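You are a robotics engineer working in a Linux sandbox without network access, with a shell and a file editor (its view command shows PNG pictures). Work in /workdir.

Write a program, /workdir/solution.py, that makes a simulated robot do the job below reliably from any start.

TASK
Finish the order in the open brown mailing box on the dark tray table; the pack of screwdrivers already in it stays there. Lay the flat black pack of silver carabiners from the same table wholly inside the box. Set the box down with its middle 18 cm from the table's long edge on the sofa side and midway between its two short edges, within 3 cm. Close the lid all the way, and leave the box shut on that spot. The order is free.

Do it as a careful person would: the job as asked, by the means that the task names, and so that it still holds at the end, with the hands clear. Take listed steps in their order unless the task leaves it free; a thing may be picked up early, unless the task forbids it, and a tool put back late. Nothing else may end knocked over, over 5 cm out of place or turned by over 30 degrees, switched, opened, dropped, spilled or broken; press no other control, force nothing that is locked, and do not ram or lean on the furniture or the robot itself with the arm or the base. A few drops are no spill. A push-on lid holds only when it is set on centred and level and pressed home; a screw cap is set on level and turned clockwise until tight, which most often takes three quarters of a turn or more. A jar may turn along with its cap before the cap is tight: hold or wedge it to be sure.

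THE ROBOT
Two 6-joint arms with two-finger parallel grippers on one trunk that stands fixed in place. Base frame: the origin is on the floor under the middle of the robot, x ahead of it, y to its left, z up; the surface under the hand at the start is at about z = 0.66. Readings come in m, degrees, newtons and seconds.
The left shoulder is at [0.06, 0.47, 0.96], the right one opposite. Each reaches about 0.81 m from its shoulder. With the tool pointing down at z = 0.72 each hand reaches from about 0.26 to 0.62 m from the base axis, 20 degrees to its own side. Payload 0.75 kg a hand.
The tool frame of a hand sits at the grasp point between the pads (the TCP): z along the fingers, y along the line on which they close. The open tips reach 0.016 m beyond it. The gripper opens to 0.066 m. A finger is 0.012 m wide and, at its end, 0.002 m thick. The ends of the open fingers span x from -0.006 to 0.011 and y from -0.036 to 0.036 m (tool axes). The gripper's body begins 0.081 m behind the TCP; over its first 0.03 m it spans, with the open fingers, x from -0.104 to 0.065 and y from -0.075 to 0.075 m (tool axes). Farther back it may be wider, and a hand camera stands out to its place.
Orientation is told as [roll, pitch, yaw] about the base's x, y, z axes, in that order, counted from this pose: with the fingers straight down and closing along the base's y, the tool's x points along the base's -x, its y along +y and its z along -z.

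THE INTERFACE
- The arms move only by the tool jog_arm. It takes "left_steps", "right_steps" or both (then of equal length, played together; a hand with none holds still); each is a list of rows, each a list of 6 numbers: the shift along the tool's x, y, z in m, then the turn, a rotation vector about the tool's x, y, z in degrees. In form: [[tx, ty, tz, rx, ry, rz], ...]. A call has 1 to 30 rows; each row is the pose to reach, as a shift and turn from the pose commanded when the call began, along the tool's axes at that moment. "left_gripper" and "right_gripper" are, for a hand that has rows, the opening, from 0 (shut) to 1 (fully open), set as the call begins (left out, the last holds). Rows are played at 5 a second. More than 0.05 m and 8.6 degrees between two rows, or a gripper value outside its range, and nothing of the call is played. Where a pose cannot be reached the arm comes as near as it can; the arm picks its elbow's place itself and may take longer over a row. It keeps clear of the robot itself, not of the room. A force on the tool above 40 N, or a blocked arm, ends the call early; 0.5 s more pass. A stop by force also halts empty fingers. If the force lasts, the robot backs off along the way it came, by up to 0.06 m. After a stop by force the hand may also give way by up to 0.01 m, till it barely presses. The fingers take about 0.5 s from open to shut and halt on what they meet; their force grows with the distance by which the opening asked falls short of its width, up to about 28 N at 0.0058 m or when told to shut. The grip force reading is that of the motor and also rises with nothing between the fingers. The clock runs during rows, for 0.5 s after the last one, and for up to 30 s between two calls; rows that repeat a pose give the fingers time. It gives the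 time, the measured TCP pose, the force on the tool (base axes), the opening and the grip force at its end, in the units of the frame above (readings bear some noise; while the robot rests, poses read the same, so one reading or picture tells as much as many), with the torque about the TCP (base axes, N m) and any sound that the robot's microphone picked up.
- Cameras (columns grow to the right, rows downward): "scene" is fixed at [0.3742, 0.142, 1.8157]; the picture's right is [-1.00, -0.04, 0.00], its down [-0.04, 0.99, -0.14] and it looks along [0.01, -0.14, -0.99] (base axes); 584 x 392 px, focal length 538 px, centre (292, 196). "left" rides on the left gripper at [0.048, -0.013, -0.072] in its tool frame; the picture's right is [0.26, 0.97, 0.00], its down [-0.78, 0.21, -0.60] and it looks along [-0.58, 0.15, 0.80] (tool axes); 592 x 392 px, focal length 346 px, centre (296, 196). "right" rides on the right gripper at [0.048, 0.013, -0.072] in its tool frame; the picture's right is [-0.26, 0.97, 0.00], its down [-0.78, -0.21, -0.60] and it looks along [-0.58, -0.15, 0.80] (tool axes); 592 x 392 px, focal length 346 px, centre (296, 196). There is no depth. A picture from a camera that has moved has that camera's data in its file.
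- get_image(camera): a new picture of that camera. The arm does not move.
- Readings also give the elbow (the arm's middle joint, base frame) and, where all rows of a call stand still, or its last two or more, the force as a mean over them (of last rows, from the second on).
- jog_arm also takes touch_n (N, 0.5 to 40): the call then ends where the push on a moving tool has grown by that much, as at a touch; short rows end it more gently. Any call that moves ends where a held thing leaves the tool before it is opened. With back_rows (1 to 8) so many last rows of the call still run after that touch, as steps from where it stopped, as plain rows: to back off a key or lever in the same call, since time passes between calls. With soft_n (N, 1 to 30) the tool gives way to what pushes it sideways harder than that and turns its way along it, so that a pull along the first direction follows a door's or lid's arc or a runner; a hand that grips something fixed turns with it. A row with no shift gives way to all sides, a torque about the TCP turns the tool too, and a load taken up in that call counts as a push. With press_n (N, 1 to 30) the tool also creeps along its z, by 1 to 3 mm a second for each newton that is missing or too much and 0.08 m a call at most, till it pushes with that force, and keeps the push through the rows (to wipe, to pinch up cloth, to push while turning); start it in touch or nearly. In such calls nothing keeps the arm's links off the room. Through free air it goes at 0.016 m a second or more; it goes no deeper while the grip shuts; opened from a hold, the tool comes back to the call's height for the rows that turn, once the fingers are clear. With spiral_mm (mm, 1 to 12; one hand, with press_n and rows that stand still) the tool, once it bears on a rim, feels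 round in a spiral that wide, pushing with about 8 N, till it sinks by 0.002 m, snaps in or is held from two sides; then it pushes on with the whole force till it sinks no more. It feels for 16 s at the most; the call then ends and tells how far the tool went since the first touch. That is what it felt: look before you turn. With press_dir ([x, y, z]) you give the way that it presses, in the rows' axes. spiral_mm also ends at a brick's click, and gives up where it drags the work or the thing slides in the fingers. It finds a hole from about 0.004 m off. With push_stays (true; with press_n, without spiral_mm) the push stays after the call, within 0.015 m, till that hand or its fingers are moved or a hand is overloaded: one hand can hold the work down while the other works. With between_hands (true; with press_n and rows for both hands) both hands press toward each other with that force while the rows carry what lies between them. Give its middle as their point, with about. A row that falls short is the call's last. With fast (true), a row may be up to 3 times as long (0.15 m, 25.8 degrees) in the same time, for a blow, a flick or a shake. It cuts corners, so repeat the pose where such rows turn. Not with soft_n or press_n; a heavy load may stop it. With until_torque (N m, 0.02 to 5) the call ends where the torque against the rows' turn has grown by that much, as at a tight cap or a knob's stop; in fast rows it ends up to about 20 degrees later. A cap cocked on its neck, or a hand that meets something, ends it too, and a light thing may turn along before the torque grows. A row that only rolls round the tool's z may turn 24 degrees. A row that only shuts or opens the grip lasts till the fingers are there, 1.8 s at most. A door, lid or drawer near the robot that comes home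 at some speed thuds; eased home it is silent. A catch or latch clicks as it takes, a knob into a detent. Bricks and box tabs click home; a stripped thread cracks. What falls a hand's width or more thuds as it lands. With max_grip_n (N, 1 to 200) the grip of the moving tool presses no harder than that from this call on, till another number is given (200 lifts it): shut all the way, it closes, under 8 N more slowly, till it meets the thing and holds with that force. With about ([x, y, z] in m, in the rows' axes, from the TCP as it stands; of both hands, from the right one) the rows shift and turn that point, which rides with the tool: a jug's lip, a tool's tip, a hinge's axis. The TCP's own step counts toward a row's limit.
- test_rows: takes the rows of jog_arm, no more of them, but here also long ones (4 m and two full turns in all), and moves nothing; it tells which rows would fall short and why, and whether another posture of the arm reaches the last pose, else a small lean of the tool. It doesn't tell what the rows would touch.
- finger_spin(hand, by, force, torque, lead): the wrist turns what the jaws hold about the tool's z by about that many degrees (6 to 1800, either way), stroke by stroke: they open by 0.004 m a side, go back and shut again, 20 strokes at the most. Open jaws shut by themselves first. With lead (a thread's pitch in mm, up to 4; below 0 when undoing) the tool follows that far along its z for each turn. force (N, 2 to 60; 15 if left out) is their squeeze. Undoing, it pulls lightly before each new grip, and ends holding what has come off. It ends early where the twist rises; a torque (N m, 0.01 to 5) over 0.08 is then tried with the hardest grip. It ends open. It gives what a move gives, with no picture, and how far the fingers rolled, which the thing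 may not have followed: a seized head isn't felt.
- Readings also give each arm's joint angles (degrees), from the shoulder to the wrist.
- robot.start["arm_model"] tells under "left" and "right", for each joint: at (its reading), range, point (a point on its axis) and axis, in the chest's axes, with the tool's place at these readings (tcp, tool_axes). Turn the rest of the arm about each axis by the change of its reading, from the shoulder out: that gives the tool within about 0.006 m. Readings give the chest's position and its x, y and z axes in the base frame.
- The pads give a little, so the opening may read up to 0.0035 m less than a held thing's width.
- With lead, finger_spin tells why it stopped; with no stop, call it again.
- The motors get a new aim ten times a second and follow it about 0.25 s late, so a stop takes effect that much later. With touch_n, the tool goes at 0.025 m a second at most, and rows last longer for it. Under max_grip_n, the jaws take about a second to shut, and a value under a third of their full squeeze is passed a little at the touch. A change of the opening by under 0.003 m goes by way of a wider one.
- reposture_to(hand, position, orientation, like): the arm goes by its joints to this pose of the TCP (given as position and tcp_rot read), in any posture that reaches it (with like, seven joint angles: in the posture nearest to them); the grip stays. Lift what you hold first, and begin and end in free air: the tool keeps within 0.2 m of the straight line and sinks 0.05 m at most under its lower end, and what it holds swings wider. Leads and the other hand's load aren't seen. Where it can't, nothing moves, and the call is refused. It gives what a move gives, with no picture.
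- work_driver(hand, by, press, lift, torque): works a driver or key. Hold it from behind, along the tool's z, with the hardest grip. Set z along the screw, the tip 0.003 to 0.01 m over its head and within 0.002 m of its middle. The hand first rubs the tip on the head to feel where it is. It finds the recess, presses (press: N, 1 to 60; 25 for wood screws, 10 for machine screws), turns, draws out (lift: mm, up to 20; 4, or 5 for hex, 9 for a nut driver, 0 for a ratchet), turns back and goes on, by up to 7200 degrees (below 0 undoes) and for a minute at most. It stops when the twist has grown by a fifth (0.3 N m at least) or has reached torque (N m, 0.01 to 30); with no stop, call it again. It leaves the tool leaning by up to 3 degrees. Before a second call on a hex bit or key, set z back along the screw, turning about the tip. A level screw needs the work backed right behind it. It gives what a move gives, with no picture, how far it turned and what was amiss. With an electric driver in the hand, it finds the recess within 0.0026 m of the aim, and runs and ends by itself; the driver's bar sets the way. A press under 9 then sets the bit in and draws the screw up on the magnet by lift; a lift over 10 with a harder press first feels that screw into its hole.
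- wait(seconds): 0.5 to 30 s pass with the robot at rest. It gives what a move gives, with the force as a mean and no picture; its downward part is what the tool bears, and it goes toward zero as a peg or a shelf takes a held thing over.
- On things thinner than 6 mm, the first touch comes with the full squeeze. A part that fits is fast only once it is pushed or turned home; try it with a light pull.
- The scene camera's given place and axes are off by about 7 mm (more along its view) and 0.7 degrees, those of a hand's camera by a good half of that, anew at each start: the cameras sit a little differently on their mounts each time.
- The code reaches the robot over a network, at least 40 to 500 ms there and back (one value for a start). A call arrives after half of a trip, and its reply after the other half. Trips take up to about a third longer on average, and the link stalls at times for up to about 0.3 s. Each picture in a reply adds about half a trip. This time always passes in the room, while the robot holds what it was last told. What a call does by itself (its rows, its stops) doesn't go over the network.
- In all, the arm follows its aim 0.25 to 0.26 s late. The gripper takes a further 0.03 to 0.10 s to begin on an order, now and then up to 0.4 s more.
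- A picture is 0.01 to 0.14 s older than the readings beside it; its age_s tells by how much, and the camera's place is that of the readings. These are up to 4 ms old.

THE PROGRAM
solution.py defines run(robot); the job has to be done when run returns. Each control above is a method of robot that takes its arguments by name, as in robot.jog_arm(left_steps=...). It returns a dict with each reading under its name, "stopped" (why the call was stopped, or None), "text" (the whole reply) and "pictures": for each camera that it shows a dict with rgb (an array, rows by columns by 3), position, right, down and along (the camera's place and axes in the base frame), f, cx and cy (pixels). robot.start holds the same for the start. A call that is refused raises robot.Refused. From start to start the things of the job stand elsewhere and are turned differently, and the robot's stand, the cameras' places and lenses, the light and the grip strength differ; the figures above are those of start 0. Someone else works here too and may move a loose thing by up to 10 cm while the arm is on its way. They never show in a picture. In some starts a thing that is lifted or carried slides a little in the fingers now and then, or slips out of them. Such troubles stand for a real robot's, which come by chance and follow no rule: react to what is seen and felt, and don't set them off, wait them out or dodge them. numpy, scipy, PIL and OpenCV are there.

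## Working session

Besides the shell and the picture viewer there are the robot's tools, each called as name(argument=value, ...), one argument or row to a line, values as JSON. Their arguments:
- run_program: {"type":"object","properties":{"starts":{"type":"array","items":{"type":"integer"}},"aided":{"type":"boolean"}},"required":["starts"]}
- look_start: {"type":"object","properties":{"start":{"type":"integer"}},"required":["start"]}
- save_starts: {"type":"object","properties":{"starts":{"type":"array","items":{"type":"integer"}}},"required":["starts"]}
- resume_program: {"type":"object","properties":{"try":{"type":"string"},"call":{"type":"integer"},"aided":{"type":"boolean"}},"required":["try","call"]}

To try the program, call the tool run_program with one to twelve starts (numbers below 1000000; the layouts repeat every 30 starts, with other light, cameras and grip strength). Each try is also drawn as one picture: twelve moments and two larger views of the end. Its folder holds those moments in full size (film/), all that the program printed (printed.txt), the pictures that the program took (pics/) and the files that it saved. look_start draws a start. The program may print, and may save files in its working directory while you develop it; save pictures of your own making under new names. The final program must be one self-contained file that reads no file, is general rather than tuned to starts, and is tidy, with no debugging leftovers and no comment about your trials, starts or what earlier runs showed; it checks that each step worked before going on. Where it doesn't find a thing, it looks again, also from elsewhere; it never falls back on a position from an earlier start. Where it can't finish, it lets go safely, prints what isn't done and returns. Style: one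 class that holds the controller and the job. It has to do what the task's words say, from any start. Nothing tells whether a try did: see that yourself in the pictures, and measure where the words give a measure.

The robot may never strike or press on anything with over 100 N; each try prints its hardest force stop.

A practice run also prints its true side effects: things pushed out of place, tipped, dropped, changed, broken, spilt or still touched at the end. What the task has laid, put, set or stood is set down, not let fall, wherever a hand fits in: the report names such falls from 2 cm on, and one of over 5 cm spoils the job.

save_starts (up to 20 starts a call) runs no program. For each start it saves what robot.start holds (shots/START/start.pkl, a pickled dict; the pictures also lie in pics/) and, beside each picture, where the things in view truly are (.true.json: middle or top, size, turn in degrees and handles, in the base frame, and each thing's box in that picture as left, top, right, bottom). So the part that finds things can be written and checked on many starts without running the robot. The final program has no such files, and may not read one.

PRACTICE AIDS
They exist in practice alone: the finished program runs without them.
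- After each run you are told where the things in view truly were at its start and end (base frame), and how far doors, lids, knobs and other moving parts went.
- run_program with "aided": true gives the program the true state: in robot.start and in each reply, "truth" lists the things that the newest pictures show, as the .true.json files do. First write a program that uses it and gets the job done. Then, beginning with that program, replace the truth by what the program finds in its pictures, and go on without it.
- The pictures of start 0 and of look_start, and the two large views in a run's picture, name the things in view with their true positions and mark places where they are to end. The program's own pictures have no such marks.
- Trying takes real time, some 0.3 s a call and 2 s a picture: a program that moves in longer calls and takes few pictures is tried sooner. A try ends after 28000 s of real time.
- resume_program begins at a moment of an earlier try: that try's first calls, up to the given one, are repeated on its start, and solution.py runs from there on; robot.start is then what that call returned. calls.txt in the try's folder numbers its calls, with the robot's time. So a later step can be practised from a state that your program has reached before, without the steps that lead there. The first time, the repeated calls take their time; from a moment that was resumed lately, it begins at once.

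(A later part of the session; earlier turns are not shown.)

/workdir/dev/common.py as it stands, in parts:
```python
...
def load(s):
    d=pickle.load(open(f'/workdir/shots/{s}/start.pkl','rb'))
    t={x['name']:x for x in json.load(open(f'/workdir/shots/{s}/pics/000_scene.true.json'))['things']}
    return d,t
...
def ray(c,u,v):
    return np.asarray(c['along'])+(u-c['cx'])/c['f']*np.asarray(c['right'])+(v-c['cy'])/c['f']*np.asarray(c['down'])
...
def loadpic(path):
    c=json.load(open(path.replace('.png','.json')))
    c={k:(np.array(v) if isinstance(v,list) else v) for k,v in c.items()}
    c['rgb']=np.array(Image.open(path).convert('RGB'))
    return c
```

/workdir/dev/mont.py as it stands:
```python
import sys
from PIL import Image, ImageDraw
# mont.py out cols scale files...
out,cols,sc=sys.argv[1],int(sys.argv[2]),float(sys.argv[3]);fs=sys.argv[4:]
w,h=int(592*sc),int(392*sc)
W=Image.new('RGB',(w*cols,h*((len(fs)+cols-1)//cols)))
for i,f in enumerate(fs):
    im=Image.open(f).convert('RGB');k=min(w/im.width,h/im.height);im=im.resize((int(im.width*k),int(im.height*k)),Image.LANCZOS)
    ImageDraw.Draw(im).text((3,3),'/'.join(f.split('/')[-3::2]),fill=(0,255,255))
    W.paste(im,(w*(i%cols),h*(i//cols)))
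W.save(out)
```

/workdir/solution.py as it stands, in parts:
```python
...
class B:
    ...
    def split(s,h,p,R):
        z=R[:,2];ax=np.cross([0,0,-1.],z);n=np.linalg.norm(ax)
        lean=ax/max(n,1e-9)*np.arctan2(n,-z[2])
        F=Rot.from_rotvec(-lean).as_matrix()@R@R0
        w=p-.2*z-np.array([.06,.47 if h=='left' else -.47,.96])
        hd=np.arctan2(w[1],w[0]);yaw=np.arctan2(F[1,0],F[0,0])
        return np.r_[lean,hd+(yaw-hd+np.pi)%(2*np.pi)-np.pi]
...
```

```bash
mkdir -p /workdir/dev/src; cd /workdir/dev; cat > src/a_head.py <<'E'
import cv2
import numpy as np
from numpy.linalg import inv, norm
from scipy.spatial.transform import Rotation as Rot

HANDS = ('right', 'left')
SIDE = {'left': 1, 'right': -1}
UPPER_ARM, FOREARM, WRIST = 0.306, 0.300, 0.200
FULL_OPENING, TIP = 0.066, 0.016
DOWN = np.diag([-1.0, 1.0, -1.0, 1.0])
FLANGE = Rot.from_matrix([[0, 0, 1], [0, 1, 0], [-1, 0, 0]])
# Reading less command of each joint after it has turned backward (first row) or forward.
JOINT_LAG = np.radians([[0.15, 1.8, 0.7, 0.3, 0.3, 0.3], [-0.1, 0.0, -0.2, -0.3, -0.4, -0.3]])


def shift(x=0.0, y=0.0, z=0.0):
    pose = np.eye(4)
    pose[:3, 3] = x, y, z
    return pose


def turn(x=0.0, y=0.0, z=0.0):
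    """Pose turned by a rotation vector in degrees."""
    pose = np.eye(4)
    pose[:3, :3] = Rot.from_rotvec([x, y, z], degrees=True).as_matrix()
    return pose


def place(pose):
    return pose[..., :3, 3]


def yaw(pose):
    return np.degrees(np.arctan2(pose[1, 0], pose[0, 0]))


def tilt(pose):
    return np.degrees(np.arccos(np.clip(pose[2, 2], -1, 1)))


def unit(vectors):
    return vectors / norm(vectors, axis=-1, keepdims=True)


def apply(poses, points):
    """Points (n, 3) carried by one pose or by a stack of poses."""
    return points @ np.swapaxes(poses[..., :3, :3], -1, -2) + poses[..., None, :3, 3]


def apart(a, b):
    """Distance and angle between two poses."""
    return norm(place(a) - place(b)), np.degrees(Rot.from_matrix(a[:3, :3].T @ b[:3, :3]).magnitude())


def line(poses, step=0.02, swing=6.0):
    """Evenly spaced poses along straight lines through the given ones, without the first."""
    out = []
    for a, b in zip(poses, poses[1:]):
        move = place(b) - place(a)
        spin = Rot.from_matrix(a[:3, :3].T @ b[:3, :3]).as_rotvec(degrees=True)
        count = int(max(norm(move) / step, norm(spin) / swing)) + 1
        out += [shift(*move * t) @ a @ turn(*spin * t) for t in np.arange(1, count + 1) / count]
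    return np.array(out)

E
cat > src/c_motion.py <<'E'

class Packer:
    def __init__(self, robot):
        self.robot = robot
        self.state = robot.start
        chest = np.array(self.state['chest position'])
        self.shoulder = {h: chest + self.state['arm_model'][h]['point'][1] for h in HANDS}
        self.command = {h: self.tool(h) for h in HANDS}
        self.lag = {h: JOINT_LAG.copy() for h in HANDS}

    def tool(self, hand):
        pose = shift(*self.state[hand + '_position'])
        pose[:3, :3] = Rot.from_euler('xyz', self.state[hand + '_tcp_rot'], degrees=True).as_matrix()
        return pose @ DOWN

    def joints(self, hand, tools):
        """Joint angles (n, 6) for a stack of tool poses."""
        wrist = place(tools) - WRIST * tools[:, :3, 2] - self.shoulder[hand]
        span = norm(wrist, axis=1)
        bend = np.arccos(np.clip((span**2 - UPPER_ARM**2 - FOREARM**2) / (2 * UPPER_ARM * FOREARM), -1, 0.99))
        heading = np.arctan2(wrist[:, 1], wrist[:, 0])
        pitch = -np.arcsin(wrist[:, 2] / span) - np.arctan2(FOREARM * np.sin(bend), UPPER_ARM + FOREARM * np.cos(bend))
        forearm = Rot.from_euler('ZY', np.c_[heading, pitch + bend])
        rest = forearm.inv() * Rot.from_matrix(tools[:, :3, :3]) * FLANGE.inv()
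        return np.c_[heading, pitch, bend, rest.as_euler('XYX')]

    def tools(self, hand, joints):
        """Tool poses for a stack of joint angles."""
        upper = Rot.from_euler('ZY', joints[:, :2])
        forearm = upper * Rot.from_euler('Y', joints[:, 2:3])
        gripper = forearm * Rot.from_euler('XYX', joints[:, 3:]) * FLANGE
        poses = np.tile(np.eye(4), (len(joints), 1, 1))
        poses[:, :3, :3] = gripper.as_matrix()
        poses[:, :3, 3] = (self.shoulder[hand] + upper.apply([UPPER_ARM, 0, 0])
                           + forearm.apply([FOREARM, 0, 0]) + gripper.apply([0, 0, WRIST]))
        return poses

    def swing(self, hand, poses, step=0.03, angle=7.0):
        """Poses through the given ones, without the first, with the joints turning evenly between them."""
        joints, out = self.joints(hand, np.array(poses)), []
        for a, b in zip(joints, joints[1:]):
            count = 1
            while True:
                part = self.tools(hand, np.linspace(a, b, count + 1))
                excess = (np.array([apart(p, q) for p, q in zip(part, part[1:])]) / [step, angle]).max()
                if excess <= 1:
                    break
                count = int(count * excess) + 1
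            out += list(part[1:])
        return np.array(out)

    def play(self, hand, commands, **options):
        """Send poses as rows. False if the robot stopped or fell short."""
        for first in range(0, len(commands), 30):
            part = np.array(commands[first:first + 30])
            steps = inv(self.command[hand]) @ part
            rows = np.c_[place(steps), Rot.from_matrix(steps[:, :3, :3]).as_rotvec(degrees=True)]
            self.state = self.robot.jog_arm(**{hand + '_steps': rows.tolist()}, **options)
            if self.state['stopped'] or 'now the measured' in self.state['text']:
                self.command[hand] = self.tool(hand)
                return False
            self.command[hand] = part[-1]
        return True

    def follow(self, hand, path, free=True):
        """Lead the tool along a path, each joint commanded ahead by its lag. Free moves update the lag."""
        joints = self.joints(hand, np.array([self.tool(hand), *path]))
        lag = joints[0] - self.joints(hand, self.command[hand][None])[0]
        aims = []
        for before, after in zip(joints, joints[1:]):
            wanted = np.where(after > before, self.lag[hand][1], self.lag[hand][0])
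            lag = lag + (wanted - lag) * np.minimum(abs(after - before) / np.radians(0.08), 1)
            aims.append(after - lag)
        commands = self.swing(hand, [self.command[hand], *self.tools(hand, np.array(aims))], 0.048, 8.3)
        done = self.play(hand, commands)
        if done and free:
            reached = self.joints(hand, self.tool(hand)[None])[0]
            way = np.sign(joints[-1] - joints[-2])
            for j in np.flatnonzero(way * (reached - joints[max(0, len(joints) - 4)]) > np.radians(0.3)):
                self.lag[hand][int(way[j] > 0), j] = reached[j] - aims[-1][j]
        return done

    def grip(self, hand, opening):
        self.play(hand, [self.command[hand]] * 3, **{hand + '_gripper': opening / FULL_OPENING})
        return self.state[hand + '_opening']

    def settle(self, hand, goal, tolerance=0.0015, step=0.012):
        for _ in range(3):
            if not self.follow(hand, line([self.tool(hand), goal], step, 4)):
                return False
            if apart(self.tool(hand), goal)[0] < tolerance:
                break
        return True

    def look(self, camera):
        return self.robot.get_image(camera=camera)['pictures'][camera]

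E
cat > src/spy.py <<'E'

import pickle,time,traceback
np.set_printoptions(precision=4,suppress=True,linewidth=200)
class Spy:
    """development wrapper: logs calls, pictures and truth"""
    def __init__(s,r):
        s.r=r;s.start=r.start;s.Refused=r.Refused;s.log=[];s.pics=[];s.truth={};s.last=r.start;s.n=0;s.tag='';s.upd(r.start)
    def upd(s,r):
        for t in (r.get('truth') or []):
            if isinstance(t,dict): s.truth[t['name']]=t
    def jog_arm(s,**k):
        r=s.r.jog_arm(**k);s.n+=1;s.upd(r);s.last=r
        extra=[l for l in r['text'].split('\n') if l and not l.startswith(('left_','right_','chest','t:')) and 'joints allow' not in l and 'stops so far' not in l]
        if extra:print('  TEXT',s.n,extra)
        return r
    def wait(s,**k):
        s.n+=1;r=s.r.wait(**k);s.last=r;return r
    def get_image(s,camera):
        r=s.r.get_image(camera=camera);s.n+=1;s.upd(r)
        s.pics.append(dict(n=s.n,cam=camera,tag=s.tag,truth=dict(s.truth),seen=[t['name'] for t in r.get('truth') or []],state={k:v for k,v in s.last.items() if k.startswith(('left','right'))}))
        return r
    def pose(s,name):
        t=s.truth[name]
        if name=='mailing box':return shift(*t['centre'][:2],.66)@turn(z=t['yaw']+90)
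        if name=='tray table':return shift(*t['top'])@turn(z=t['yaw']+90)
        return shift(*t['centre'][:2],t['centre'][2]-.007)@turn(z=t['yaw'])
    def tp(s,tag='',keys=('carab','mailing','screwdriver')):
        print('TRUE',tag,{k[:5]+k[-3:]:v['now'] if 'now' in v else (v.get('centre'),v.get('yaw'),v.get('tilt'),v.get('foot_top_z')) for k,v in s.truth.items() if k.startswith(keys)})
class Dev(Packer):
    def follow(s,hand,path,*a,**k):
        t0=s.tool(hand);c0=s.command[hand];r=super().follow(hand,path,*a,**k);t=s.tool(hand);L=s.state
        s.robot.log.append((hand,s.joints(hand,np.array([t0,c0,t,s.command[hand]])),s.joints(hand,np.array(path)),r,a,k))
        print(f"  #{s.robot.n} t{L['t']:.0f} {hand} to",place(path[-1]).round(3),'err mm',((place(t)-place(path[-1]))*1000).round(1),'%.1f deg'%apart(t,path[-1])[1],'F',L[hand+'_wrist_force'],'op',L[hand+'_opening'],'' if r else 'STOP')
        return r
def run(robot):
    spy=Spy(robot)
    try:experiment(spy)
    except Exception:print(traceback.format_exc())
    finally:
        pickle.dump((spy.log,spy.pics),open('log.pkl','wb'));print('\n'*3000)
E
cat > e5.py <<'E'
def experiment(r):
    b=Dev(r)
    def go(h,*T): return b.follow(h,b.swing(h,[b.tool(h),*T]))
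    def pic(c,tag): r.tag=tag;return b.look(c)
    park={h:shift(.24,.5*SIDE[h],1.1)@DOWN for h in HANDS}
    for h in HANDS: go(h,park[h])
    pic('scene','parked')
    box,pack=r.pose('mailing box'),r.pose('carabiner pack')
    h='left' if box[1,3]>.03 else 'right';s=SIDE[h]
    odd=abs(yaw(box))>20
    lean=0 if odd else 18
    fl=-90 if h=='right' else 90
    T=lambda z,f:box@shift(-.041,.037+.035*s-.07*odd,z-.66)@turn(y=0 if odd else -15)@turn(x=-s*lean)@turn(z=f)@DOWN
    if int(box[0,3]*1000)%3==0 and not odd: fl=-fl
    go(h,T(1.0,fl),T(.88,fl));pic(h,'box88')
    b.settle(h,T(.80,fl));pic(h,'box80')
    b.settle(h,shift(-.03,.03*s,0)@T(.80,fl)@turn(z=10));b.settle(h,T(.80,fl));pic(h,'box80b')
    go(h,T(.88,fl))
    if not odd:
        W=lambda z:box@shift(-.06,0,z-.66)@turn(y=-20)@DOWN
        go(h,W(.88));b.settle(h,W(.79));pic(h,'wall');pic('scene','wall');go(h,W(.88))
    P=pack@shift(.041,-.037,.18)@turn(z=90)@DOWN;P[0,3]=max(P[0,3],.3)
    h2='left' if P[1,3]>0 else 'right'
    if h2!=h: go(h,park[h])
    go(h2,shift(z=.06)@P,P);pic(h2,'pack')
    if int(box[0,3]*1000)%5==0 and not odd:
        go(h2,shift(.30,.2*SIDE[h2],.88)@turn(z=-150*SIDE[h2])@DOWN)
        for z in(.82,.76):
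            b.settle(h2,shift(.30,.2*SIDE[h2],z)@turn(y=35)@turn(z=-170*SIDE[h2])@DOWN);pic(h2,'plat')
E
cat > mk.sh <<'E'
#!/bin/sh
cd /workdir/dev; cat src/[a-r]_*.py src/spy.py $1 > ../solution.py
E
sh mk.sh e5.py; cd /workdir; python - <<'E'
import pickle,types
exec(open('solution.py').read())
d=pickle.load(open('shots/0/start.pkl','rb'));b=Packer(types.SimpleNamespace(start=d))
for h in HANDS:
    q=b.joints(h,b.tool(h)[None]);print(np.degrees(q),apart(b.tools(h,q)[0],b.tool(h)),len(b.swing(h,[b.tool(h),shift(.24,.5*SIDE[h],1.1)@DOWN])))
E
grep -h "TEXT" runs/*/printed.txt | cut -c1-420 | sort | uniq | head -20
```

```text
[[ 52.1507 -60.5831  57.5966  -0.0348  93.846   52.1455]] (np.float64(2.3263411494723067e-16), np.float64(1.766950274354988e-14)) 19
[[-51.0922 -66.1402  65.3884  -0.0751  91.4549 -51.0914]] (np.float64(1.0007415106216802e-16), np.float64(1.7628000150748315e-14)) 18
  TEXT ["right hand out of reach, approached as far as the arm can: row 2 (row 2: the arm would meet the robot's body; short by 0.019 m and 0.0 degrees)"]
  TEXT ["stopped in row 12 (right hand): the force on the tool changed by as much as was asked; the commanded pose now lies on the row's line, as far along as the tool got"]
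  TEXT ["stopped in row 3 (right hand): the arm was blocked (arm near the robot's body); the commanded pose is now the measured one"]
  TEXT ["stopped in row 5 (right hand): the force on the tool changed by as much as was asked; the commanded pose now lies on the row's line, as far along as the tool got"]
  TEXT ["stopped in row 6 (right hand): the force on the tool changed by as much as was asked; the commanded pose now lies on the row's line, as far along as the tool got"]
  TEXT ["stopped in row 9 (right hand): the force on the tool changed by as much as was asked; the commanded pose now lies on the row's line, as far along as the tool got"]
  TEXT ['right hand out of reach, approached as far as the arm can: row 23 (row 23: the arm is stretched; short by 0.006 m and 3.0 degrees)']
  TEXT ['right hand out of reach, approached as far as the arm can: row 7 (row 7: the arm is stretched; short by 0.006 m and 1.0 degrees)']
  TEXT ['stopped in row 1 (right hand): the held thing left the tool; the commanded pose is now the measured one']
  TEXT ['stopped in row 10 (right hand): the force on the tool passed its limit at 40 N (the readings are from after the stop); the commanded pose is now the measured one']
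  TEXT ['stopped in row 5 (right hand): the force on the tool passed its limit at 46 N (the readings are from after the stop); the commanded pose is now the measured one']
  TEXT ['stopped in row 5 (right hand): the held thing left the tool; the commanded pose is now the measured one']
  TEXT ['stops so far: 1, the hardest at 40 N', 'stopped in row 1 (right hand): the force on the tool passed its limit at 40 N (the readings are from after the stop); the commanded pose is now the measured one']
  TEXT ['stops so far: 1, the hardest at 40 N']
```

```bash
cd /workdir/dev; sed -i "s/'now the measured' in self.state/'out of reach' in self.state/" src/c_motion.py; sh mk.sh e5.py
```

```text
(no output)
```

run_program(
  starts=[90,93,101],
  aided=true,
)

```text
start 90: the program ran to its end; ended at 59 s after 35 calls; force stops 0; side effects: none; picture: runs/012_start90/film.png
truly, at the start (base frame, m): carabiner pack middle [0.283, -0.104, 0.667], turned -92.0 degrees; mailing box middle [0.51, 0.017, 0.704], turned -90.0 degrees; tray table top [0.407, 0.0, 0.66], turned -90.0 degrees; mailing box lid middle [0.62, 0.017, 0.855], turned to 100.0 degrees (shut 0.0, open 100.0)
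truly, at the end (base frame, m): carabiner pack middle [0.283, -0.104, 0.667], turned -92.0 degrees; mailing box middle [0.51, 0.017, 0.704], turned -90.0 degrees; tray table top [0.407, 0.0, 0.66], turned -90.0 degrees; mailing box lid middle [0.62, 0.017, 0.855], turned to 100.0 degrees (shut 0.0, open 100.0); screwdriver pack middle [0.508, 0.017, 0.678], turned 0.0 degrees
truly, parts that move: mailing box lid turns from 0 (shut) to 100 (open) degrees: 100 at the start, 100 to 100 on the way, 100 at the end

start 93: the program ran to its end; ended at 67 s after 34 calls; force stops 0; side effects: none; picture: runs/012_start93/film.png
truly, at the start (base frame, m): carabiner pack middle [0.295, -0.072, 0.667], turned -14.0 degrees; mailing box middle [0.53, 0.03, 0.704], turned -90.0 degrees; tray table top [0.407, 0.05, 0.66], turned -90.0 degrees; mailing box lid middle [0.64, 0.03, 0.855], turned to 100.0 degrees (shut 0.0, open 100.0); screwdriver pack middle [0.528, 0.03, 0.678], turned 0.0 degrees
truly, at the end (base frame, m): carabiner pack middle [0.295, -0.072, 0.667], turned -14.0 degrees; mailing box middle [0.53, 0.03, 0.704], turned -90.0 degrees; tray table top [0.407, 0.05, 0.66], turned -90.0 degrees; mailing box lid middle [0.64, 0.03, 0.855], turned to 100.0 degrees (shut 0.0, open 100.0); screwdriver pack middle [0.528, 0.03, 0.678], turned 0.0 degrees
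truly, parts that move: mailing box lid turns from 0 (shut) to 100 (open) degrees: 100 at the start, 100 to 100 on the way, 100 at the end

start 101: the program ran to its end; ended at 25 s after 16 calls; force stops 0; side effects: none; picture: runs/012_start101/film.png
truly, at the start (base frame, m): carabiner pack middle [0.276, 0.165, 0.667], turned -132.0 degrees; mailing box middle [0.325, 0.407, 0.704], turned -45.0 degrees; tray table top [0.252, 0.323, 0.66], turned -45.0 degrees; mailing box lid middle [0.403, 0.485, 0.855], turned to 100.0 degrees (shut 0.0, open 100.0); tape measure card middle [0.548, -0.689, 0.806], turned -45.0 degrees; tape measure middle [0.514, -0.722, 0.822], turned -45.0 degrees; tape measure middle [0.656, -0.581, 0.822], turned -45.0 degrees; tape measure card middle [0.689, -0.548, 0.806], turned -45.0 degrees; screwdriver pack middle [0.324, 0.406, 0.678], turned 45.0 degrees
truly, at the end (base frame, m): carabiner pack middle [0.276, 0.165, 0.667], turned -132.0 degrees; mailing box middle [0.325, 0.407, 0.704], turned -45.0 degrees; tray table top [0.252, 0.323, 0.66], turned -45.0 degrees; mailing box lid middle [0.403, 0.485, 0.855], turned to 100.0 degrees (shut 0.0, open 100.0); screwdriver pack middle [0.324, 0.406, 0.678], turned 45.0 degrees; jar lid middle [0.375, -0.862, 1.008], turned -45.0 degrees; blue-cord bungee jar handle middle [0.39, -0.877, 1.018], turned to -0.0 degrees (shut 0.0, open 100.0); blue-cord bungee jar middle [0.375, -0.862, 0.907], turned -45.0 degrees; strapped blue-cord bungee bundle middle [0.375, -0.862, 0.894], turned 43.0 degrees
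truly, parts that move: mailing box lid turns from 0 (shut) to 100 (open) degrees: 100 at the start, 100 to 100 on the way, 100 at the end; blue-cord bungee jar handle turns from 0 (shut) to 100 (open) degrees: -0 at the start, -0 to -0 on the way, -0 at the end
```

```bash
cd /workdir; for s in 90 93 101; do grep -v '^$' runs/012_start$s/printed.txt | cut -c1-200; echo; done; python dev/mont.py /tmp/m.png 4 .83 $(ls runs/012_start9*/pics/*.png runs/012_start101/pics/*.png | grep -v /000_)
```

```text
  #1 t4 right to [ 0.24 -0.5   1.1 ] err mm [-2.4  0.4  3.7] 1.5 deg F [10.7, -1.1, 7.2] op 0.0661 
  #2 t9 left to [0.24 0.5  1.1 ] err mm [-2.1 -0.3  1.2] 1.1 deg F [10.5, 0.6, 6.6] op 0.0661 
  #5 t17 right to [0.469 0.019 0.88 ] err mm [ 0.4 -1.9 -7.9] 1.1 deg F [18.3, 21.2, -0.3] op 0.0661 
  #7 t20 right to [0.469 0.019 0.8  ] err mm [0.6 1.8 5.7] 0.9 deg F [4.1, 5.1, 5.6] op 0.0661 
  #8 t21 right to [0.469 0.019 0.8  ] err mm [-7.7  6.8  0.2] 0.8 deg F [-17.2, -22.0, 2.4] op 0.0661 
  #9 t22 right to [0.469 0.019 0.8  ] err mm [-7.5  7.2  0.2] 0.8 deg F [-17.3, -21.1, 2.5] op 0.0661 
  #11 t24 right to [ 0.439 -0.011  0.8  ] err mm [-7.6  7.3 -3.7] 2.4 deg F [14.7, 18.9, -6.5] op 0.0661 
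  #12 t25 right to [ 0.439 -0.011  0.8  ] err mm [-9.5  4.4 -2.5] 1.5 deg F [6.1, 6.9, -8.0] op 0.0661 
  #13 t26 right to [ 0.439 -0.011  0.8  ] err mm [-8.8  5.6  0.7] 1.2 deg F [12.6, 16.0, -6.4] op 0.0661 
  #14 t27 right to [0.469 0.019 0.8  ] err mm [-8.9 10.9  1.9] 1.0 deg F [-17.0, -21.0, 2.3] op 0.0661 
  #15 t28 right to [0.469 0.019 0.8  ] err mm [-10.7   8.1  -2.1] 2.6 deg F [16.8, 22.8, -6.6] op 0.0661 
  #16 t30 right to [0.469 0.019 0.8  ] err mm [-10.5   8.3  -0.5] 1.8 deg F [18.7, 23.4, -6.6] op 0.0661 
  #18 t32 right to [0.469 0.019 0.88 ] err mm [-7.6 11.4  1.6] 2.2 deg F [0.4, 1.1, -8.7] op 0.0661 
  #19 t35 right to [0.45  0.017 0.88 ] err mm [-0.6 -1.5 -7.5] 1.2 deg F [-18.2, -29.2, -1.7] op 0.0661 
  #20 t37 right to [0.45  0.017 0.79 ] err mm [1.6 2.6 5.6] 1.1 deg F [4.0, 6.5, 4.4] op 0.0661 
  #21 t38 right to [0.45  0.017 0.79 ] err mm [ 0.4  0.2 -1.9] 0.3 deg F [-4.0, -8.0, 2.6] op 0.0661 
  #22 t39 right to [0.45  0.017 0.79 ] err mm [ 1.  -0.2  1.7] 1.1 deg F [6.3, 7.2, -7.7] op 0.0661 
  #25 t41 right to [0.45  0.017 0.88 ] err mm [-6.4  2.5 -1.7] 1.7 deg F [-1.4, -5.2, -7.7] op 0.0661 
  #26 t45 right to [ 0.3   -0.144  0.84 ] err mm [-6.2  5.   4.6] 1.8 deg F [1.0, 3.8, 6.1] op 0.0661 
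  #28 t50 right to [ 0.3  -0.2   0.88] err mm [-9.   2.8  1.4] 1.6 deg F [9.3, 12.1, -3.8] op 0.0661 
  #29 t53 right to [ 0.3  -0.2   0.82] err mm [-1.7 10.3  4.8] 1.8 deg F [-13.4, -10.0, 3.5] op 0.0661 
  #30 t54 right to [ 0.3  -0.2   0.82] err mm [ 1.9  2.7 -1.2] 0.5 deg F [4.3, 3.6, 5.4] op 0.0661 
  #31 t55 right to [ 0.3  -0.2   0.82] err mm [-1.4  0.1 -2.7] 0.5 deg F [8.3, 7.9, -5.8] op 0.0661 
  #33 t57 right to [ 0.3  -0.2   0.76] err mm [-0.2  1.1  1.7] 0.3 deg F [-11.5, -8.6, 4.8] op 0.0661 
  #34 t58 right to [ 0.3  -0.2   0.76] err mm [0.2 1.2 0.1] 0.4 deg F [-8.7, -7.1, 6.5] op 0.0661 

  #1 t5 right to [ 0.24 -0.5   1.1 ] err mm [-4.2 -2.7  2. ] 1.7 deg F [9.6, -0.6, 5.7] op 0.066 
  #2 t9 left to [0.24 0.5  1.1 ] err mm [-2.6 -0.5  3.6] 1.6 deg F [10.2, 0.3, 7.0] op 0.066 
  #5 t18 right to [0.489 0.032 0.88 ] err mm [ 1.1  3.  10.9] 1.7 deg F [2.0, 2.8, 5.1] op 0.066 
  #7 t22 right to [0.489 0.032 0.8  ] err mm [-14.3  11.7   0.5] 1.2 deg F [3.2, 3.5, 4.6] op 0.066 
  #8 t23 right to [0.489 0.032 0.8  ] err mm [-19.7  16.7   3.1] 1.0 deg F [-19.0, -23.4, 2.1] op 0.066 
  #9 t24 right to [0.489 0.032 0.8  ] err mm [-19.   15.1   0. ] 2.4 deg F [4.6, 6.5, 2.8] op 0.066 
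  #11 t27 right to [0.459 0.002 0.8  ] err mm [-22.3  11.5 -20.4] 2.7 deg F [14.6, 19.2, -7.3] op 0.066 
  #12 t28 right to [0.459 0.002 0.8  ] err mm [-19.   14.5  -0.6] 2.0 deg F [1.1, 2.8, -8.9] op 0.066 
  #13 t30 right to [0.459 0.002 0.8  ] err mm [-19.9  15.9   0.6] 2.2 deg F [0.8, 1.5, -0.7] op 0.066 
  #14 t32 right to [0.489 0.032 0.8  ] err mm [-19.6  16.1  -0.8] 2.1 deg F [-18.3, -22.3, 3.0] op 0.066 
  #15 t34 right to [0.489 0.032 0.8  ] err mm [-20.8  16.1  -3. ] 2.3 deg F [22.3, 26.9, -6.0] op 0.066 
  #16 t35 right to [0.489 0.032 0.8  ] err mm [-19.4  16.7   1.8] 2.4 deg F [-2.1, -2.5, -5.8] op 0.066 
  #18 t37 right to [0.489 0.032 0.88 ] err mm [-20.8  15.   -5.8] 2.0 deg F [-0.1, 0.9, -8.4] op 0.066 
  #19 t41 right to [0.464 0.022 0.878] err mm [0.4 0.1 0.7] 0.6 deg F [5.0, 5.9, 2.0] op 0.066 
  #20 t44 right to [0.47 0.03 0.79] err mm [ 0.3  1.8 10. ] 1.5 deg F [2.2, 4.3, 5.7] op 0.066 
  TEXT 21 ['right hand out of reach, approached as far as the arm can: row 1 (row 1: joint 2 at its end (1 is at the shoulder); short by 0.03 m and 3.0 degrees)']
  #21 t45 right to [0.47 0.03 0.79] err mm [ -7.1  -0.7 -10.1] 0.8 deg F [10.5, 14.7, 0.0] op 0.066 STOP
  #24 t48 right to [0.464 0.022 0.878] err mm [-20.3  17.3   7.5] 2.4 deg F [-1.5, -1.3, -6.2] op 0.066 
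  #25 t53 right to [ 0.326 -0.118  0.84 ] err mm [-23.4  -2.8 -15.3] 5.7 deg F [0.5, 2.0, 6.5] op 0.066 
  #27 t57 right to [ 0.3  -0.2   0.88] err mm [-10.9  10.6   3.1] 2.8 deg F [9.5, 12.0, -3.2] op 0.066 
  #28 t60 right to [ 0.3  -0.2   0.82] err mm [-10.1  10.7   0. ] 2.9 deg F [-11.3, -8.4, 2.2] op 0.066 
  #29 t61 right to [ 0.3  -0.2   0.82] err mm [-2.3 -0.4 -1.9] 1.1 deg F [-2.9, -2.1, 3.7] op 0.066 
  #30 t62 right to [ 0.3  -0.2   0.82] err mm [-1.2 -1.4 -2.9] 0.7 deg F [10.0, 7.4, -6.5] op 0.066 
  #32 t65 right to [ 0.3  -0.2   0.76] err mm [1.7 1.5 1.6] 0.3 deg F [-9.1, -6.7, 5.9] op 0.066 
  #33 t66 right to [ 0.3  -0.2   0.76] err mm [ 0.7  0.2 -0.2] 0.3 deg F [2.2, 1.8, 3.6] op 0.066 

  #1 t2 right to [ 0.24 -0.5   1.1 ] err mm [-2.6  0.8  3.6] 1.4 deg F [8.2, 0.3, 4.9] op 0.066 
  #2 t3 left to [0.24 0.5  1.1 ] err mm [-2.6 -1.2  2.8] 1.0 deg F [9.5, -0.1, 5.1] op 0.066 
  #4 t9 left to [0.295 0.379 0.88 ] err mm [2.4 0.9 4.6] 0.8 deg F [1.2, 0.4, 5.4] op 0.066 
  #6 t12 left to [0.295 0.379 0.8  ] err mm [1.7 0.3 0. ] 0.3 deg F [2.2, -0.5, 7.2] op 0.066 
  #7 t12 left to [0.295 0.379 0.8  ] err mm [ 0.1  1.1 -1. ] 0.3 deg F [10.1, -3.1, -7.8] op 0.066 
  #9 t14 left to [0.265 0.409 0.8  ] err mm [-1.4  0.4 -1.3] 0.4 deg F [10.0, -4.0, -6.7] op 0.066 
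  #10 t15 left to [0.265 0.409 0.8  ] err mm [2.7 1.7 0.9] 0.8 deg F [-1.4, -1.1, -12.2] op 0.066 
  #11 t15 left to [0.265 0.409 0.8  ] err mm [0.6 1.2 0.2] 0.1 deg F [8.7, -1.7, -4.4] op 0.066 
  #12 t17 left to [0.295 0.379 0.8  ] err mm [ 0.5 -0.2  1.3] 0.4 deg F [-8.7, 5.4, 2.9] op 0.066 
  #14 t18 left to [0.295 0.379 0.88 ] err mm [ 0.1  0.4 -1.6] 0.3 deg F [1.2, 0.3, -9.6] op 0.066 
  #15 t24 left to [0.3   0.159 0.84 ] err mm [ 1.1  4.  -0.8] 0.6 deg F [1.2, -1.8, 5.2] op 0.066 
```

View /tmp/m.png

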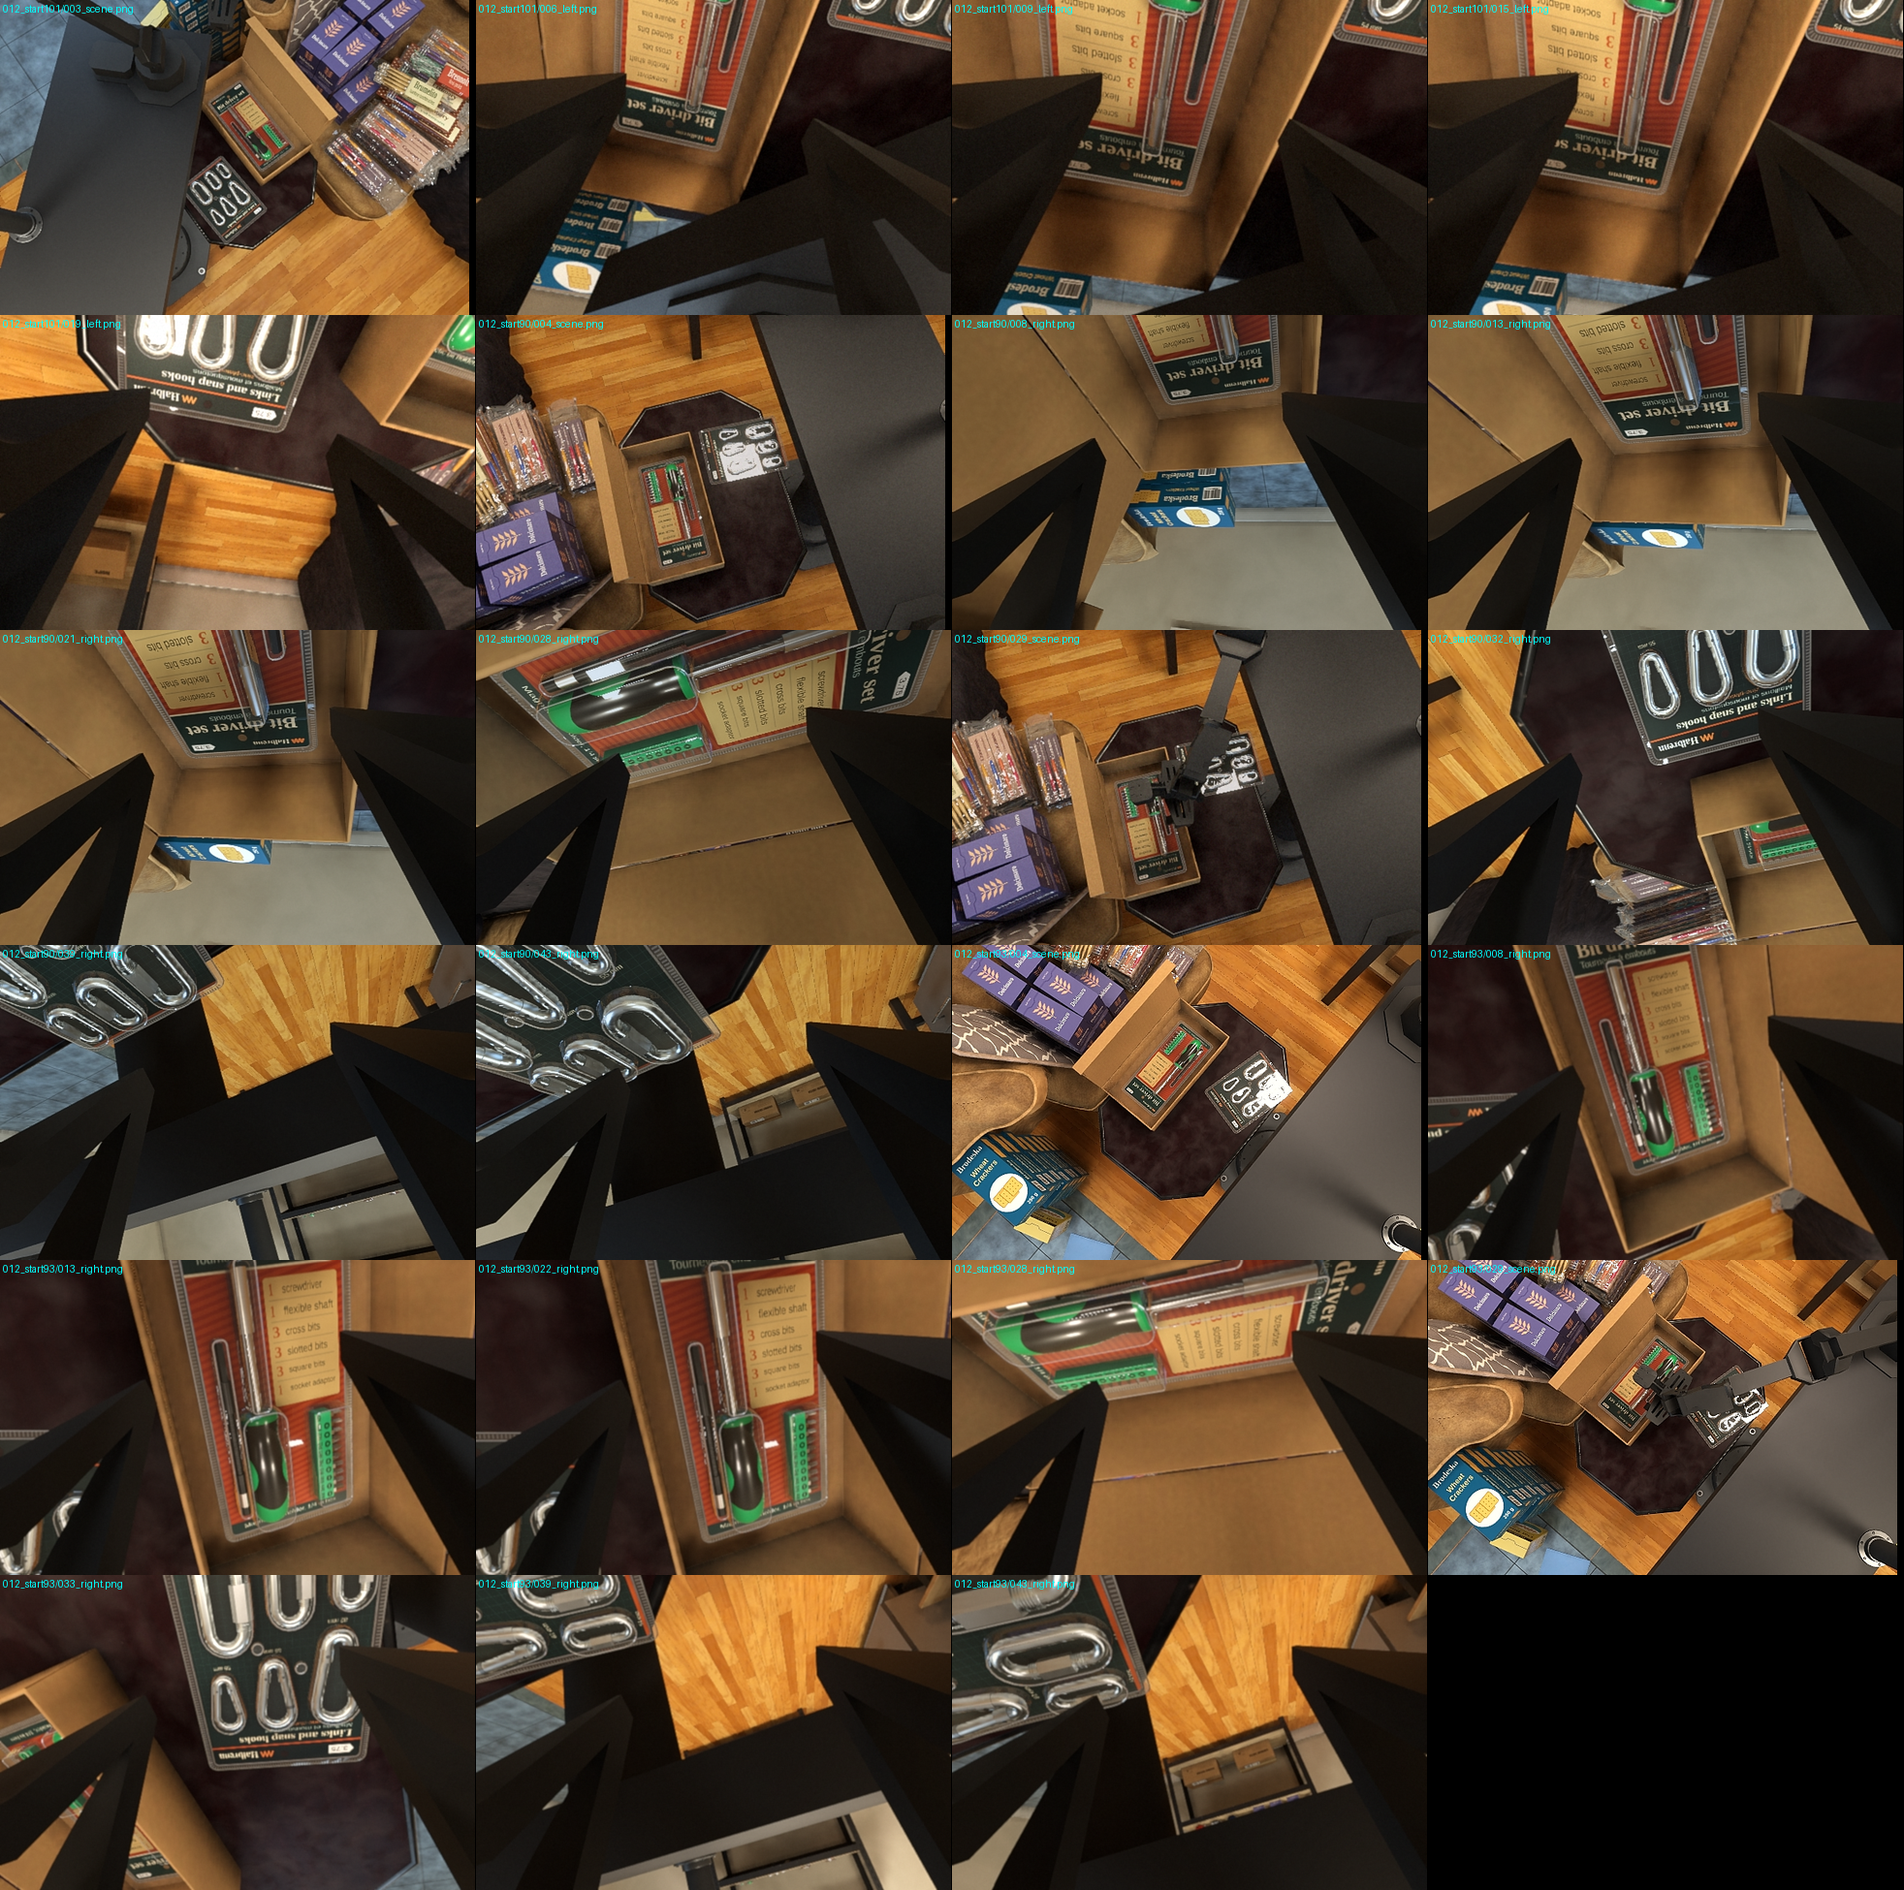

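```bash
cd /workdir; cat > dev/jl.py <<'E'
import pickle,sys,numpy as np
np.set_printoptions(precision=2,suppress=True,linewidth=200,sign=' ',floatmode='fixed')
log,_=pickle.load(open(sys.argv[1]+'/log.pkl','rb'))
for h,(q0,c0,q,c),path,ok,*_ in log[int(sys.argv[2]):int(sys.argv[3])]:
    D=np.degrees
    print(h[0],len(path),'q',D(q).round(0).astype(int),'mv',D(q-q0)[:3],'last',D(path[-1]-(path[-2] if len(path)>1 else q0))[:3],'lag',D(q-c),'err',D(q-path[-1])[:3])
E
python dev/jl.py runs/012_start93 0 18; python dev/jl.py runs/012_start90 0 12
```

```text
r 20 q [ -12 -113  101    1  100  -12] mv [-64.49 -54.96  47.77] last [-3.11 -2.67  2.36] lag [-2.15  0.32  0.32  1.36 -0.75 -1.80] err [-2.30 -1.48  0.52]
l 17 q [  11 -113  101   -1  101   11] mv [ 61.72 -45.87  34.43] last [ 3.56 -2.63  2.03] lag [ 1.14  0.70 -0.22 -0.98 -0.39  0.92] err [ 1.24 -1.10 -0.02]
r 32 q [ 49 -23  24   1  65 138] mv [ 61.34  90.04 -77.23] last [ 0.00  0.51  4.50] lag [ 0.00 -0.06 -1.41 -0.18  1.22 -0.18] err [ 0.10 -0.06 -1.73]
r 8 q [ 51 -19  33   1  52 139] mv [ 1.49  4.21  9.06] last [-0.01  0.90  0.40] lag [-0.04 -0.48 -0.57 -0.22  0.46  0.60] err [ 1.59 -0.42  0.83]
r 2 q [ 51 -18  32   1  54 138] mv [ 0.63  0.51 -1.68] last [-0.79  0.23 -0.45] lag [ 0.07 -0.39 -0.15  0.20  0.22  0.25] err [ 2.22  0.09 -0.85]
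r 3 q [ 51 -18  32   1  53 136] mv [-0.08  0.04  0.50] last [-0.74  0.01  0.21] lag [-0.00  0.34 -0.92  0.10  0.96  0.01] err [ 2.14  0.14 -0.35]
r 4 q [ 52 -28  54   1  41 146] mv [ 0.44 -9.19 22.23] last [-0.48 -2.30  4.57] lag [ 0.11  2.15 -0.69 -0.13  0.46 -0.30] err [ 2.25  1.83  0.24]
r 3 q [ 52 -29  54   1  42 147] mv [ 0.01 -1.86 -0.09] last [-0.75 -0.57 -0.15] lag [ 0.11  2.12 -0.00  0.08  0.22  0.15] err [ 2.26 -0.03  0.15]
r 2 q [ 52 -29  54   2  42 146] mv [ 0.01 -0.12  0.05] last [-1.13  0.04 -0.12] lag [ 0.13  0.75  0.05  0.12  0.13 -0.01] err [ 2.27 -0.15  0.20]
r 5 q [ 51 -18  32   1  53 136] mv [ -0.43  11.16 -21.96] last [-0.49  2.70 -5.37] lag [ 0.03 -0.26 -0.27  0.19  0.28  0.01] err [ 2.18  0.13 -0.12]
r 3 q [ 52 -18  33   1  53 136] mv [ 0.16  0.08  0.24] last [-0.72 -0.01 -0.03] lag [ 0.19  2.33 -0.41 -0.11  0.28  0.09] err [ 2.33  0.21  0.12]
r 3 q [ 51 -18  32   1  53 136] mv [-0.10 -0.15 -0.58] last [-0.78 -0.03 -0.12] lag [ 0.08  2.18 -0.74  0.08  0.70 -0.11] err [ 2.23  0.05 -0.46]
r 3 q [ 51 -23  28   1  62 137] mv [ 0.01 -4.95 -4.31] last [-0.74 -1.54 -2.01] lag [ 0.09  1.79  0.98 -0.10 -0.56 -0.10] err [ 2.24 -0.33  1.72]
r 14 q [ 56 -14   8 -16  85  56] mv [  4.05   9.14 -19.71] last [ 0.30  0.66 -1.41] lag [-0.26  0.13  0.00  0.36  0.06  0.02] err [-0.16 -0.10  0.00]
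r 8 q [ 56  -9  12 -17  74  59] mv [ 0.27  5.51  4.38] last [ 0.02  1.06  0.00] lag [-0.15 -2.88  4.38  0.01 -1.86  0.42] err [ 0.11 -3.01  4.38]
r 1 q [ 56  -9  16 -17  72  59] mv [ 0.40  0.10  3.44] last [-0.11  3.01 -4.38] lag [ 0.00  0.00  0.00  0.00  0.00  0.00] err [ 0.51 -2.91  7.82]
r 4 q [ 58 -15   8 -17  85  56] mv [ 2.00 -6.14 -7.82] last [-0.13 -1.38 -1.95] lag [ 0.37  1.64  0.00 -0.29  0.07  0.26] err [ 2.52 -0.64  0.00]
r 15 q [ 55 -50  85   0  60 -23] mv [ -2.82 -35.38  76.79] last [ 0.00  1.76  1.39] lag [ 0.25 -1.45 -0.39 -0.13  0.48  0.21] err [ 2.40  1.91  0.30]
r 19 q [ -11 -112  101    1  101  -11] mv [-70.88 -47.88  45.21] last [-3.66 -2.47  2.39] lag [-1.17  0.89 -0.35  1.20 -0.23 -1.00] err [-1.32 -0.91 -0.15]
l 19 q [  11 -112  101   -1  101   11] mv [ 70.57 -46.84  43.55] last [ 3.66 -2.43  2.28] lag [ 0.93  1.09  0.01 -1.07 -0.44  0.86] err [ 1.03 -0.71  0.21]
r 32 q [ 50 -30  40   0  57 -42] mv [ 60.86  82.75 -60.64] last [ 0.00 -0.42  5.41] lag [-0.07  1.72 -0.63  0.41  0.66 -0.21] err [ 0.03  0.83 -0.28]
r 7 q [ 50 -25  45   0  46 -42] mv [ 0.26  4.43  5.02] last [-0.00  0.88  0.38] lag [-0.10 -0.53 -0.54  0.21  0.42  0.09] err [ 0.29 -0.53  0.09]
r 1 q [ 51 -25  45   0  46 -42] mv [ 0.92  0.52 -0.08] last [-0.29  0.53 -0.09] lag [ 0.03 -0.54  0.71 -0.04 -0.52  0.33] err [ 1.20 -0.01  0.01]
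r 1 q [ 51 -25  45   0  46 -42] mv [ 0.01  0.11 -0.21] last [-1.20  0.01 -0.01] lag [ 0.04 -0.45  0.51 -0.05 -0.42  0.34] err [ 1.21  0.10 -0.20]
r 4 q [ 51 -33  63   0  37 -33] mv [ 0.35 -8.37 17.37] last [-0.22 -2.01  3.98] lag [-0.01  2.31 -0.94  0.48  0.33 -1.03] err [ 1.16  0.59 -0.39]
r 1 q [ 51 -34  63   0  38 -32] mv [-0.00 -0.41  0.33] last [-1.16 -0.59  0.39] lag [-0.02  2.49 -1.00  0.35  0.35 -0.46] err [ 1.15  0.18 -0.06]
r 1 q [ 51 -34  63   0  38 -32] mv [ 0.01 -0.34  0.13] last [-1.15 -0.18  0.06] lag [-0.01  2.33 -0.93  0.42  0.71 -0.46] err [ 1.16 -0.16  0.07]
r 4 q [ 51 -25  45   0  46 -42] mv [ -0.05   9.14 -18.08] last [-0.37  2.53 -4.96] lag [ 0.34 -0.43  0.25 -0.00  0.07  0.41] err [ 1.51  0.12 -0.45]
r 2 q [ 51 -25  45   0  47 -43] mv [-0.02  0.20  0.15] last [-0.75 -0.05  0.20] lag [ 0.31  2.50 -1.30 -0.04  0.43  0.11] err [ 1.49  0.31 -0.30]
r 2 q [ 51 -25  45   0  46 -43] mv [-0.02 -0.31  0.39] last [-0.74 -0.15  0.13] lag [ 0.29  2.33 -0.91  0.05  0.64 -0.06] err [ 1.46  0.00  0.09]
```

```bash
cd /workdir; cat > dev/q.py <<'E'
import pickle,types,sys
sys.path.insert(0,'/workdir/dev')
from common import loadpic,ray
exec(open('/workdir/solution.py').read())
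d=pickle.load(open('shots/0/start.pkl','rb'));b=Packer(types.SimpleNamespace(start=d))
for s in(90,93,101):
    log,_=pickle.load(open(f'runs/012_start{s}/log.pkl','rb'))
    for h,(q0,c0,q,c),*_ in log[:2]:
        dl=q0[1]+q0[2]+q0[4]-np.pi/2;print(s,h,'delta',np.degrees(dl).round(2))
        for sh in((1,0,0),(.5,.5,0),(0,1,0)):
            k=q0.copy();k[[1,2,4]]-=dl*np.array(sh);T=shift(*place(b.tools(h,k[None])[0]))@DOWN
            C=b.tools(h,np.array([c0,c]));print('   ',sh,np.degrees(q-b.joints(h,(T@inv(C[0])@C[1])[None])[0]).round(2))
for f,us in(('runs/012_start90/pics/039_right.png',(250,330,400)),('runs/012_start93/pics/039_right.png',(250,330,400))):
    c=loadpic(f)
    for u in us:
        col=c['rgb'][:,u-2:u+3].astype(float).mean((1,2));g=np.diff(np.log(col+10))
        out=[]
        for v in range(150,390):
            if abs(g[v])>.1 and abs(g[v])>=abs(g[v-2:v+3]).max():
                r=ray(c,u+.5,v+1);p=c['position']+r*(.18-c['position'][0])/r[0];out.append((v,round(g[v],2),p[2].round(3)))
        print(u,np.array(out).tolist())
E
python dev/q.py
```

```text
90 right delta 0.81
    (1, 0, 0) [ 0.38  1.29 -0.43  0.39 -0.3   0.28]
    (0.5, 0.5, 0) [-0.24  1.21 -0.56  0.41 -0.08 -0.34]
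    (0, 1, 0) [-0.86  1.12 -0.69  0.42  0.15 -0.94]
90 left delta 0.72
    (1, 0, 0) [-0.41  1.4  -0.2  -0.36 -0.26 -0.33]
    (0.5, 0.5, 0) [ 0.15  1.32 -0.31 -0.38 -0.07  0.22]
    (0, 1, 0) [ 0.7   1.24 -0.42 -0.39  0.13  0.77]
93 right delta 0.48
    (1, 0, 0) [-1.4   0.77  0.26  0.97 -0.79 -1.23]
    (0.5, 0.5, 0) [-1.73  0.7   0.17  0.98 -0.63 -1.56]
    (0, 1, 0) [-2.06  0.63  0.08  0.99 -0.47 -1.89]
93 left delta 0.72
    (1, 0, 0) [-0.14  1.12 -0.24 -0.27 -0.52 -0.1 ]
    (0.5, 0.5, 0) [ 0.39  0.99 -0.31 -0.29 -0.31  0.42]
    (0, 1, 0) [ 0.91  0.87 -0.38 -0.3  -0.1   0.94]
101 right delta 0.4
    (1, 0, 0) [ 0.27  0.92 -0.11 -0.03 -0.62  0.21]
    (0.5, 0.5, 0) [ 0.21  0.73 -0.03 -0.03 -0.52  0.15]
    (0, 1, 0) [ 0.15  0.54  0.06 -0.03 -0.41  0.1 ]
101 left delta 0.41
    (1, 0, 0) [-0.26  1.09 -0.01  0.08 -0.57 -0.18]
    (0.5, 0.5, 0) [-0.17  0.89  0.13  0.07 -0.52 -0.09]
    (0, 1, 0) [-0.09  0.69  0.27  0.07 -0.46 -0.01]
250 [[204.0, 0.15, 0.77], [306.0, 0.91, 0.832], [326.0, 0.33, 0.843]]
330 [[152.0, 0.11, 0.756], [166.0, 0.15, 0.765], [171.0, -0.77, 0.768], [280.0, 0.87, 0.831], [302.0, -0.59, 0.842], [336.0, -0.12, 0.859]]
400 [[258.0, 1.04, 0.83], [282.0, -0.22, 0.842], [316.0, -0.73, 0.858], [321.0, 0.68, 0.861], [329.0, 0.71, 0.864]]
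250 [[200.0, -0.11, 0.767], [208.0, -0.18, 0.772], [214.0, -0.16, 0.776], [231.0, 0.11, 0.787], [343.0, 0.57, 0.852], [358.0, -0.2, 0.86], [362.0, 0.28, 0.862]]
330 [[195.0, -0.31, 0.782], [202.0, -0.12, 0.786], [319.0, 0.58, 0.851], [336.0, -0.16, 0.859], [369.0, -0.59, 0.875], [372.0, 0.46, 0.877], [380.0, 0.41, 0.88]]
400 [[166.0, -0.22, 0.78], [176.0, -0.18, 0.786], [298.0, 0.55, 0.85], [315.0, -0.21, 0.858], [349.0, -0.44, 0.873], [353.0, 0.45, 0.875], [361.0, 0.4, 0.879]]
```

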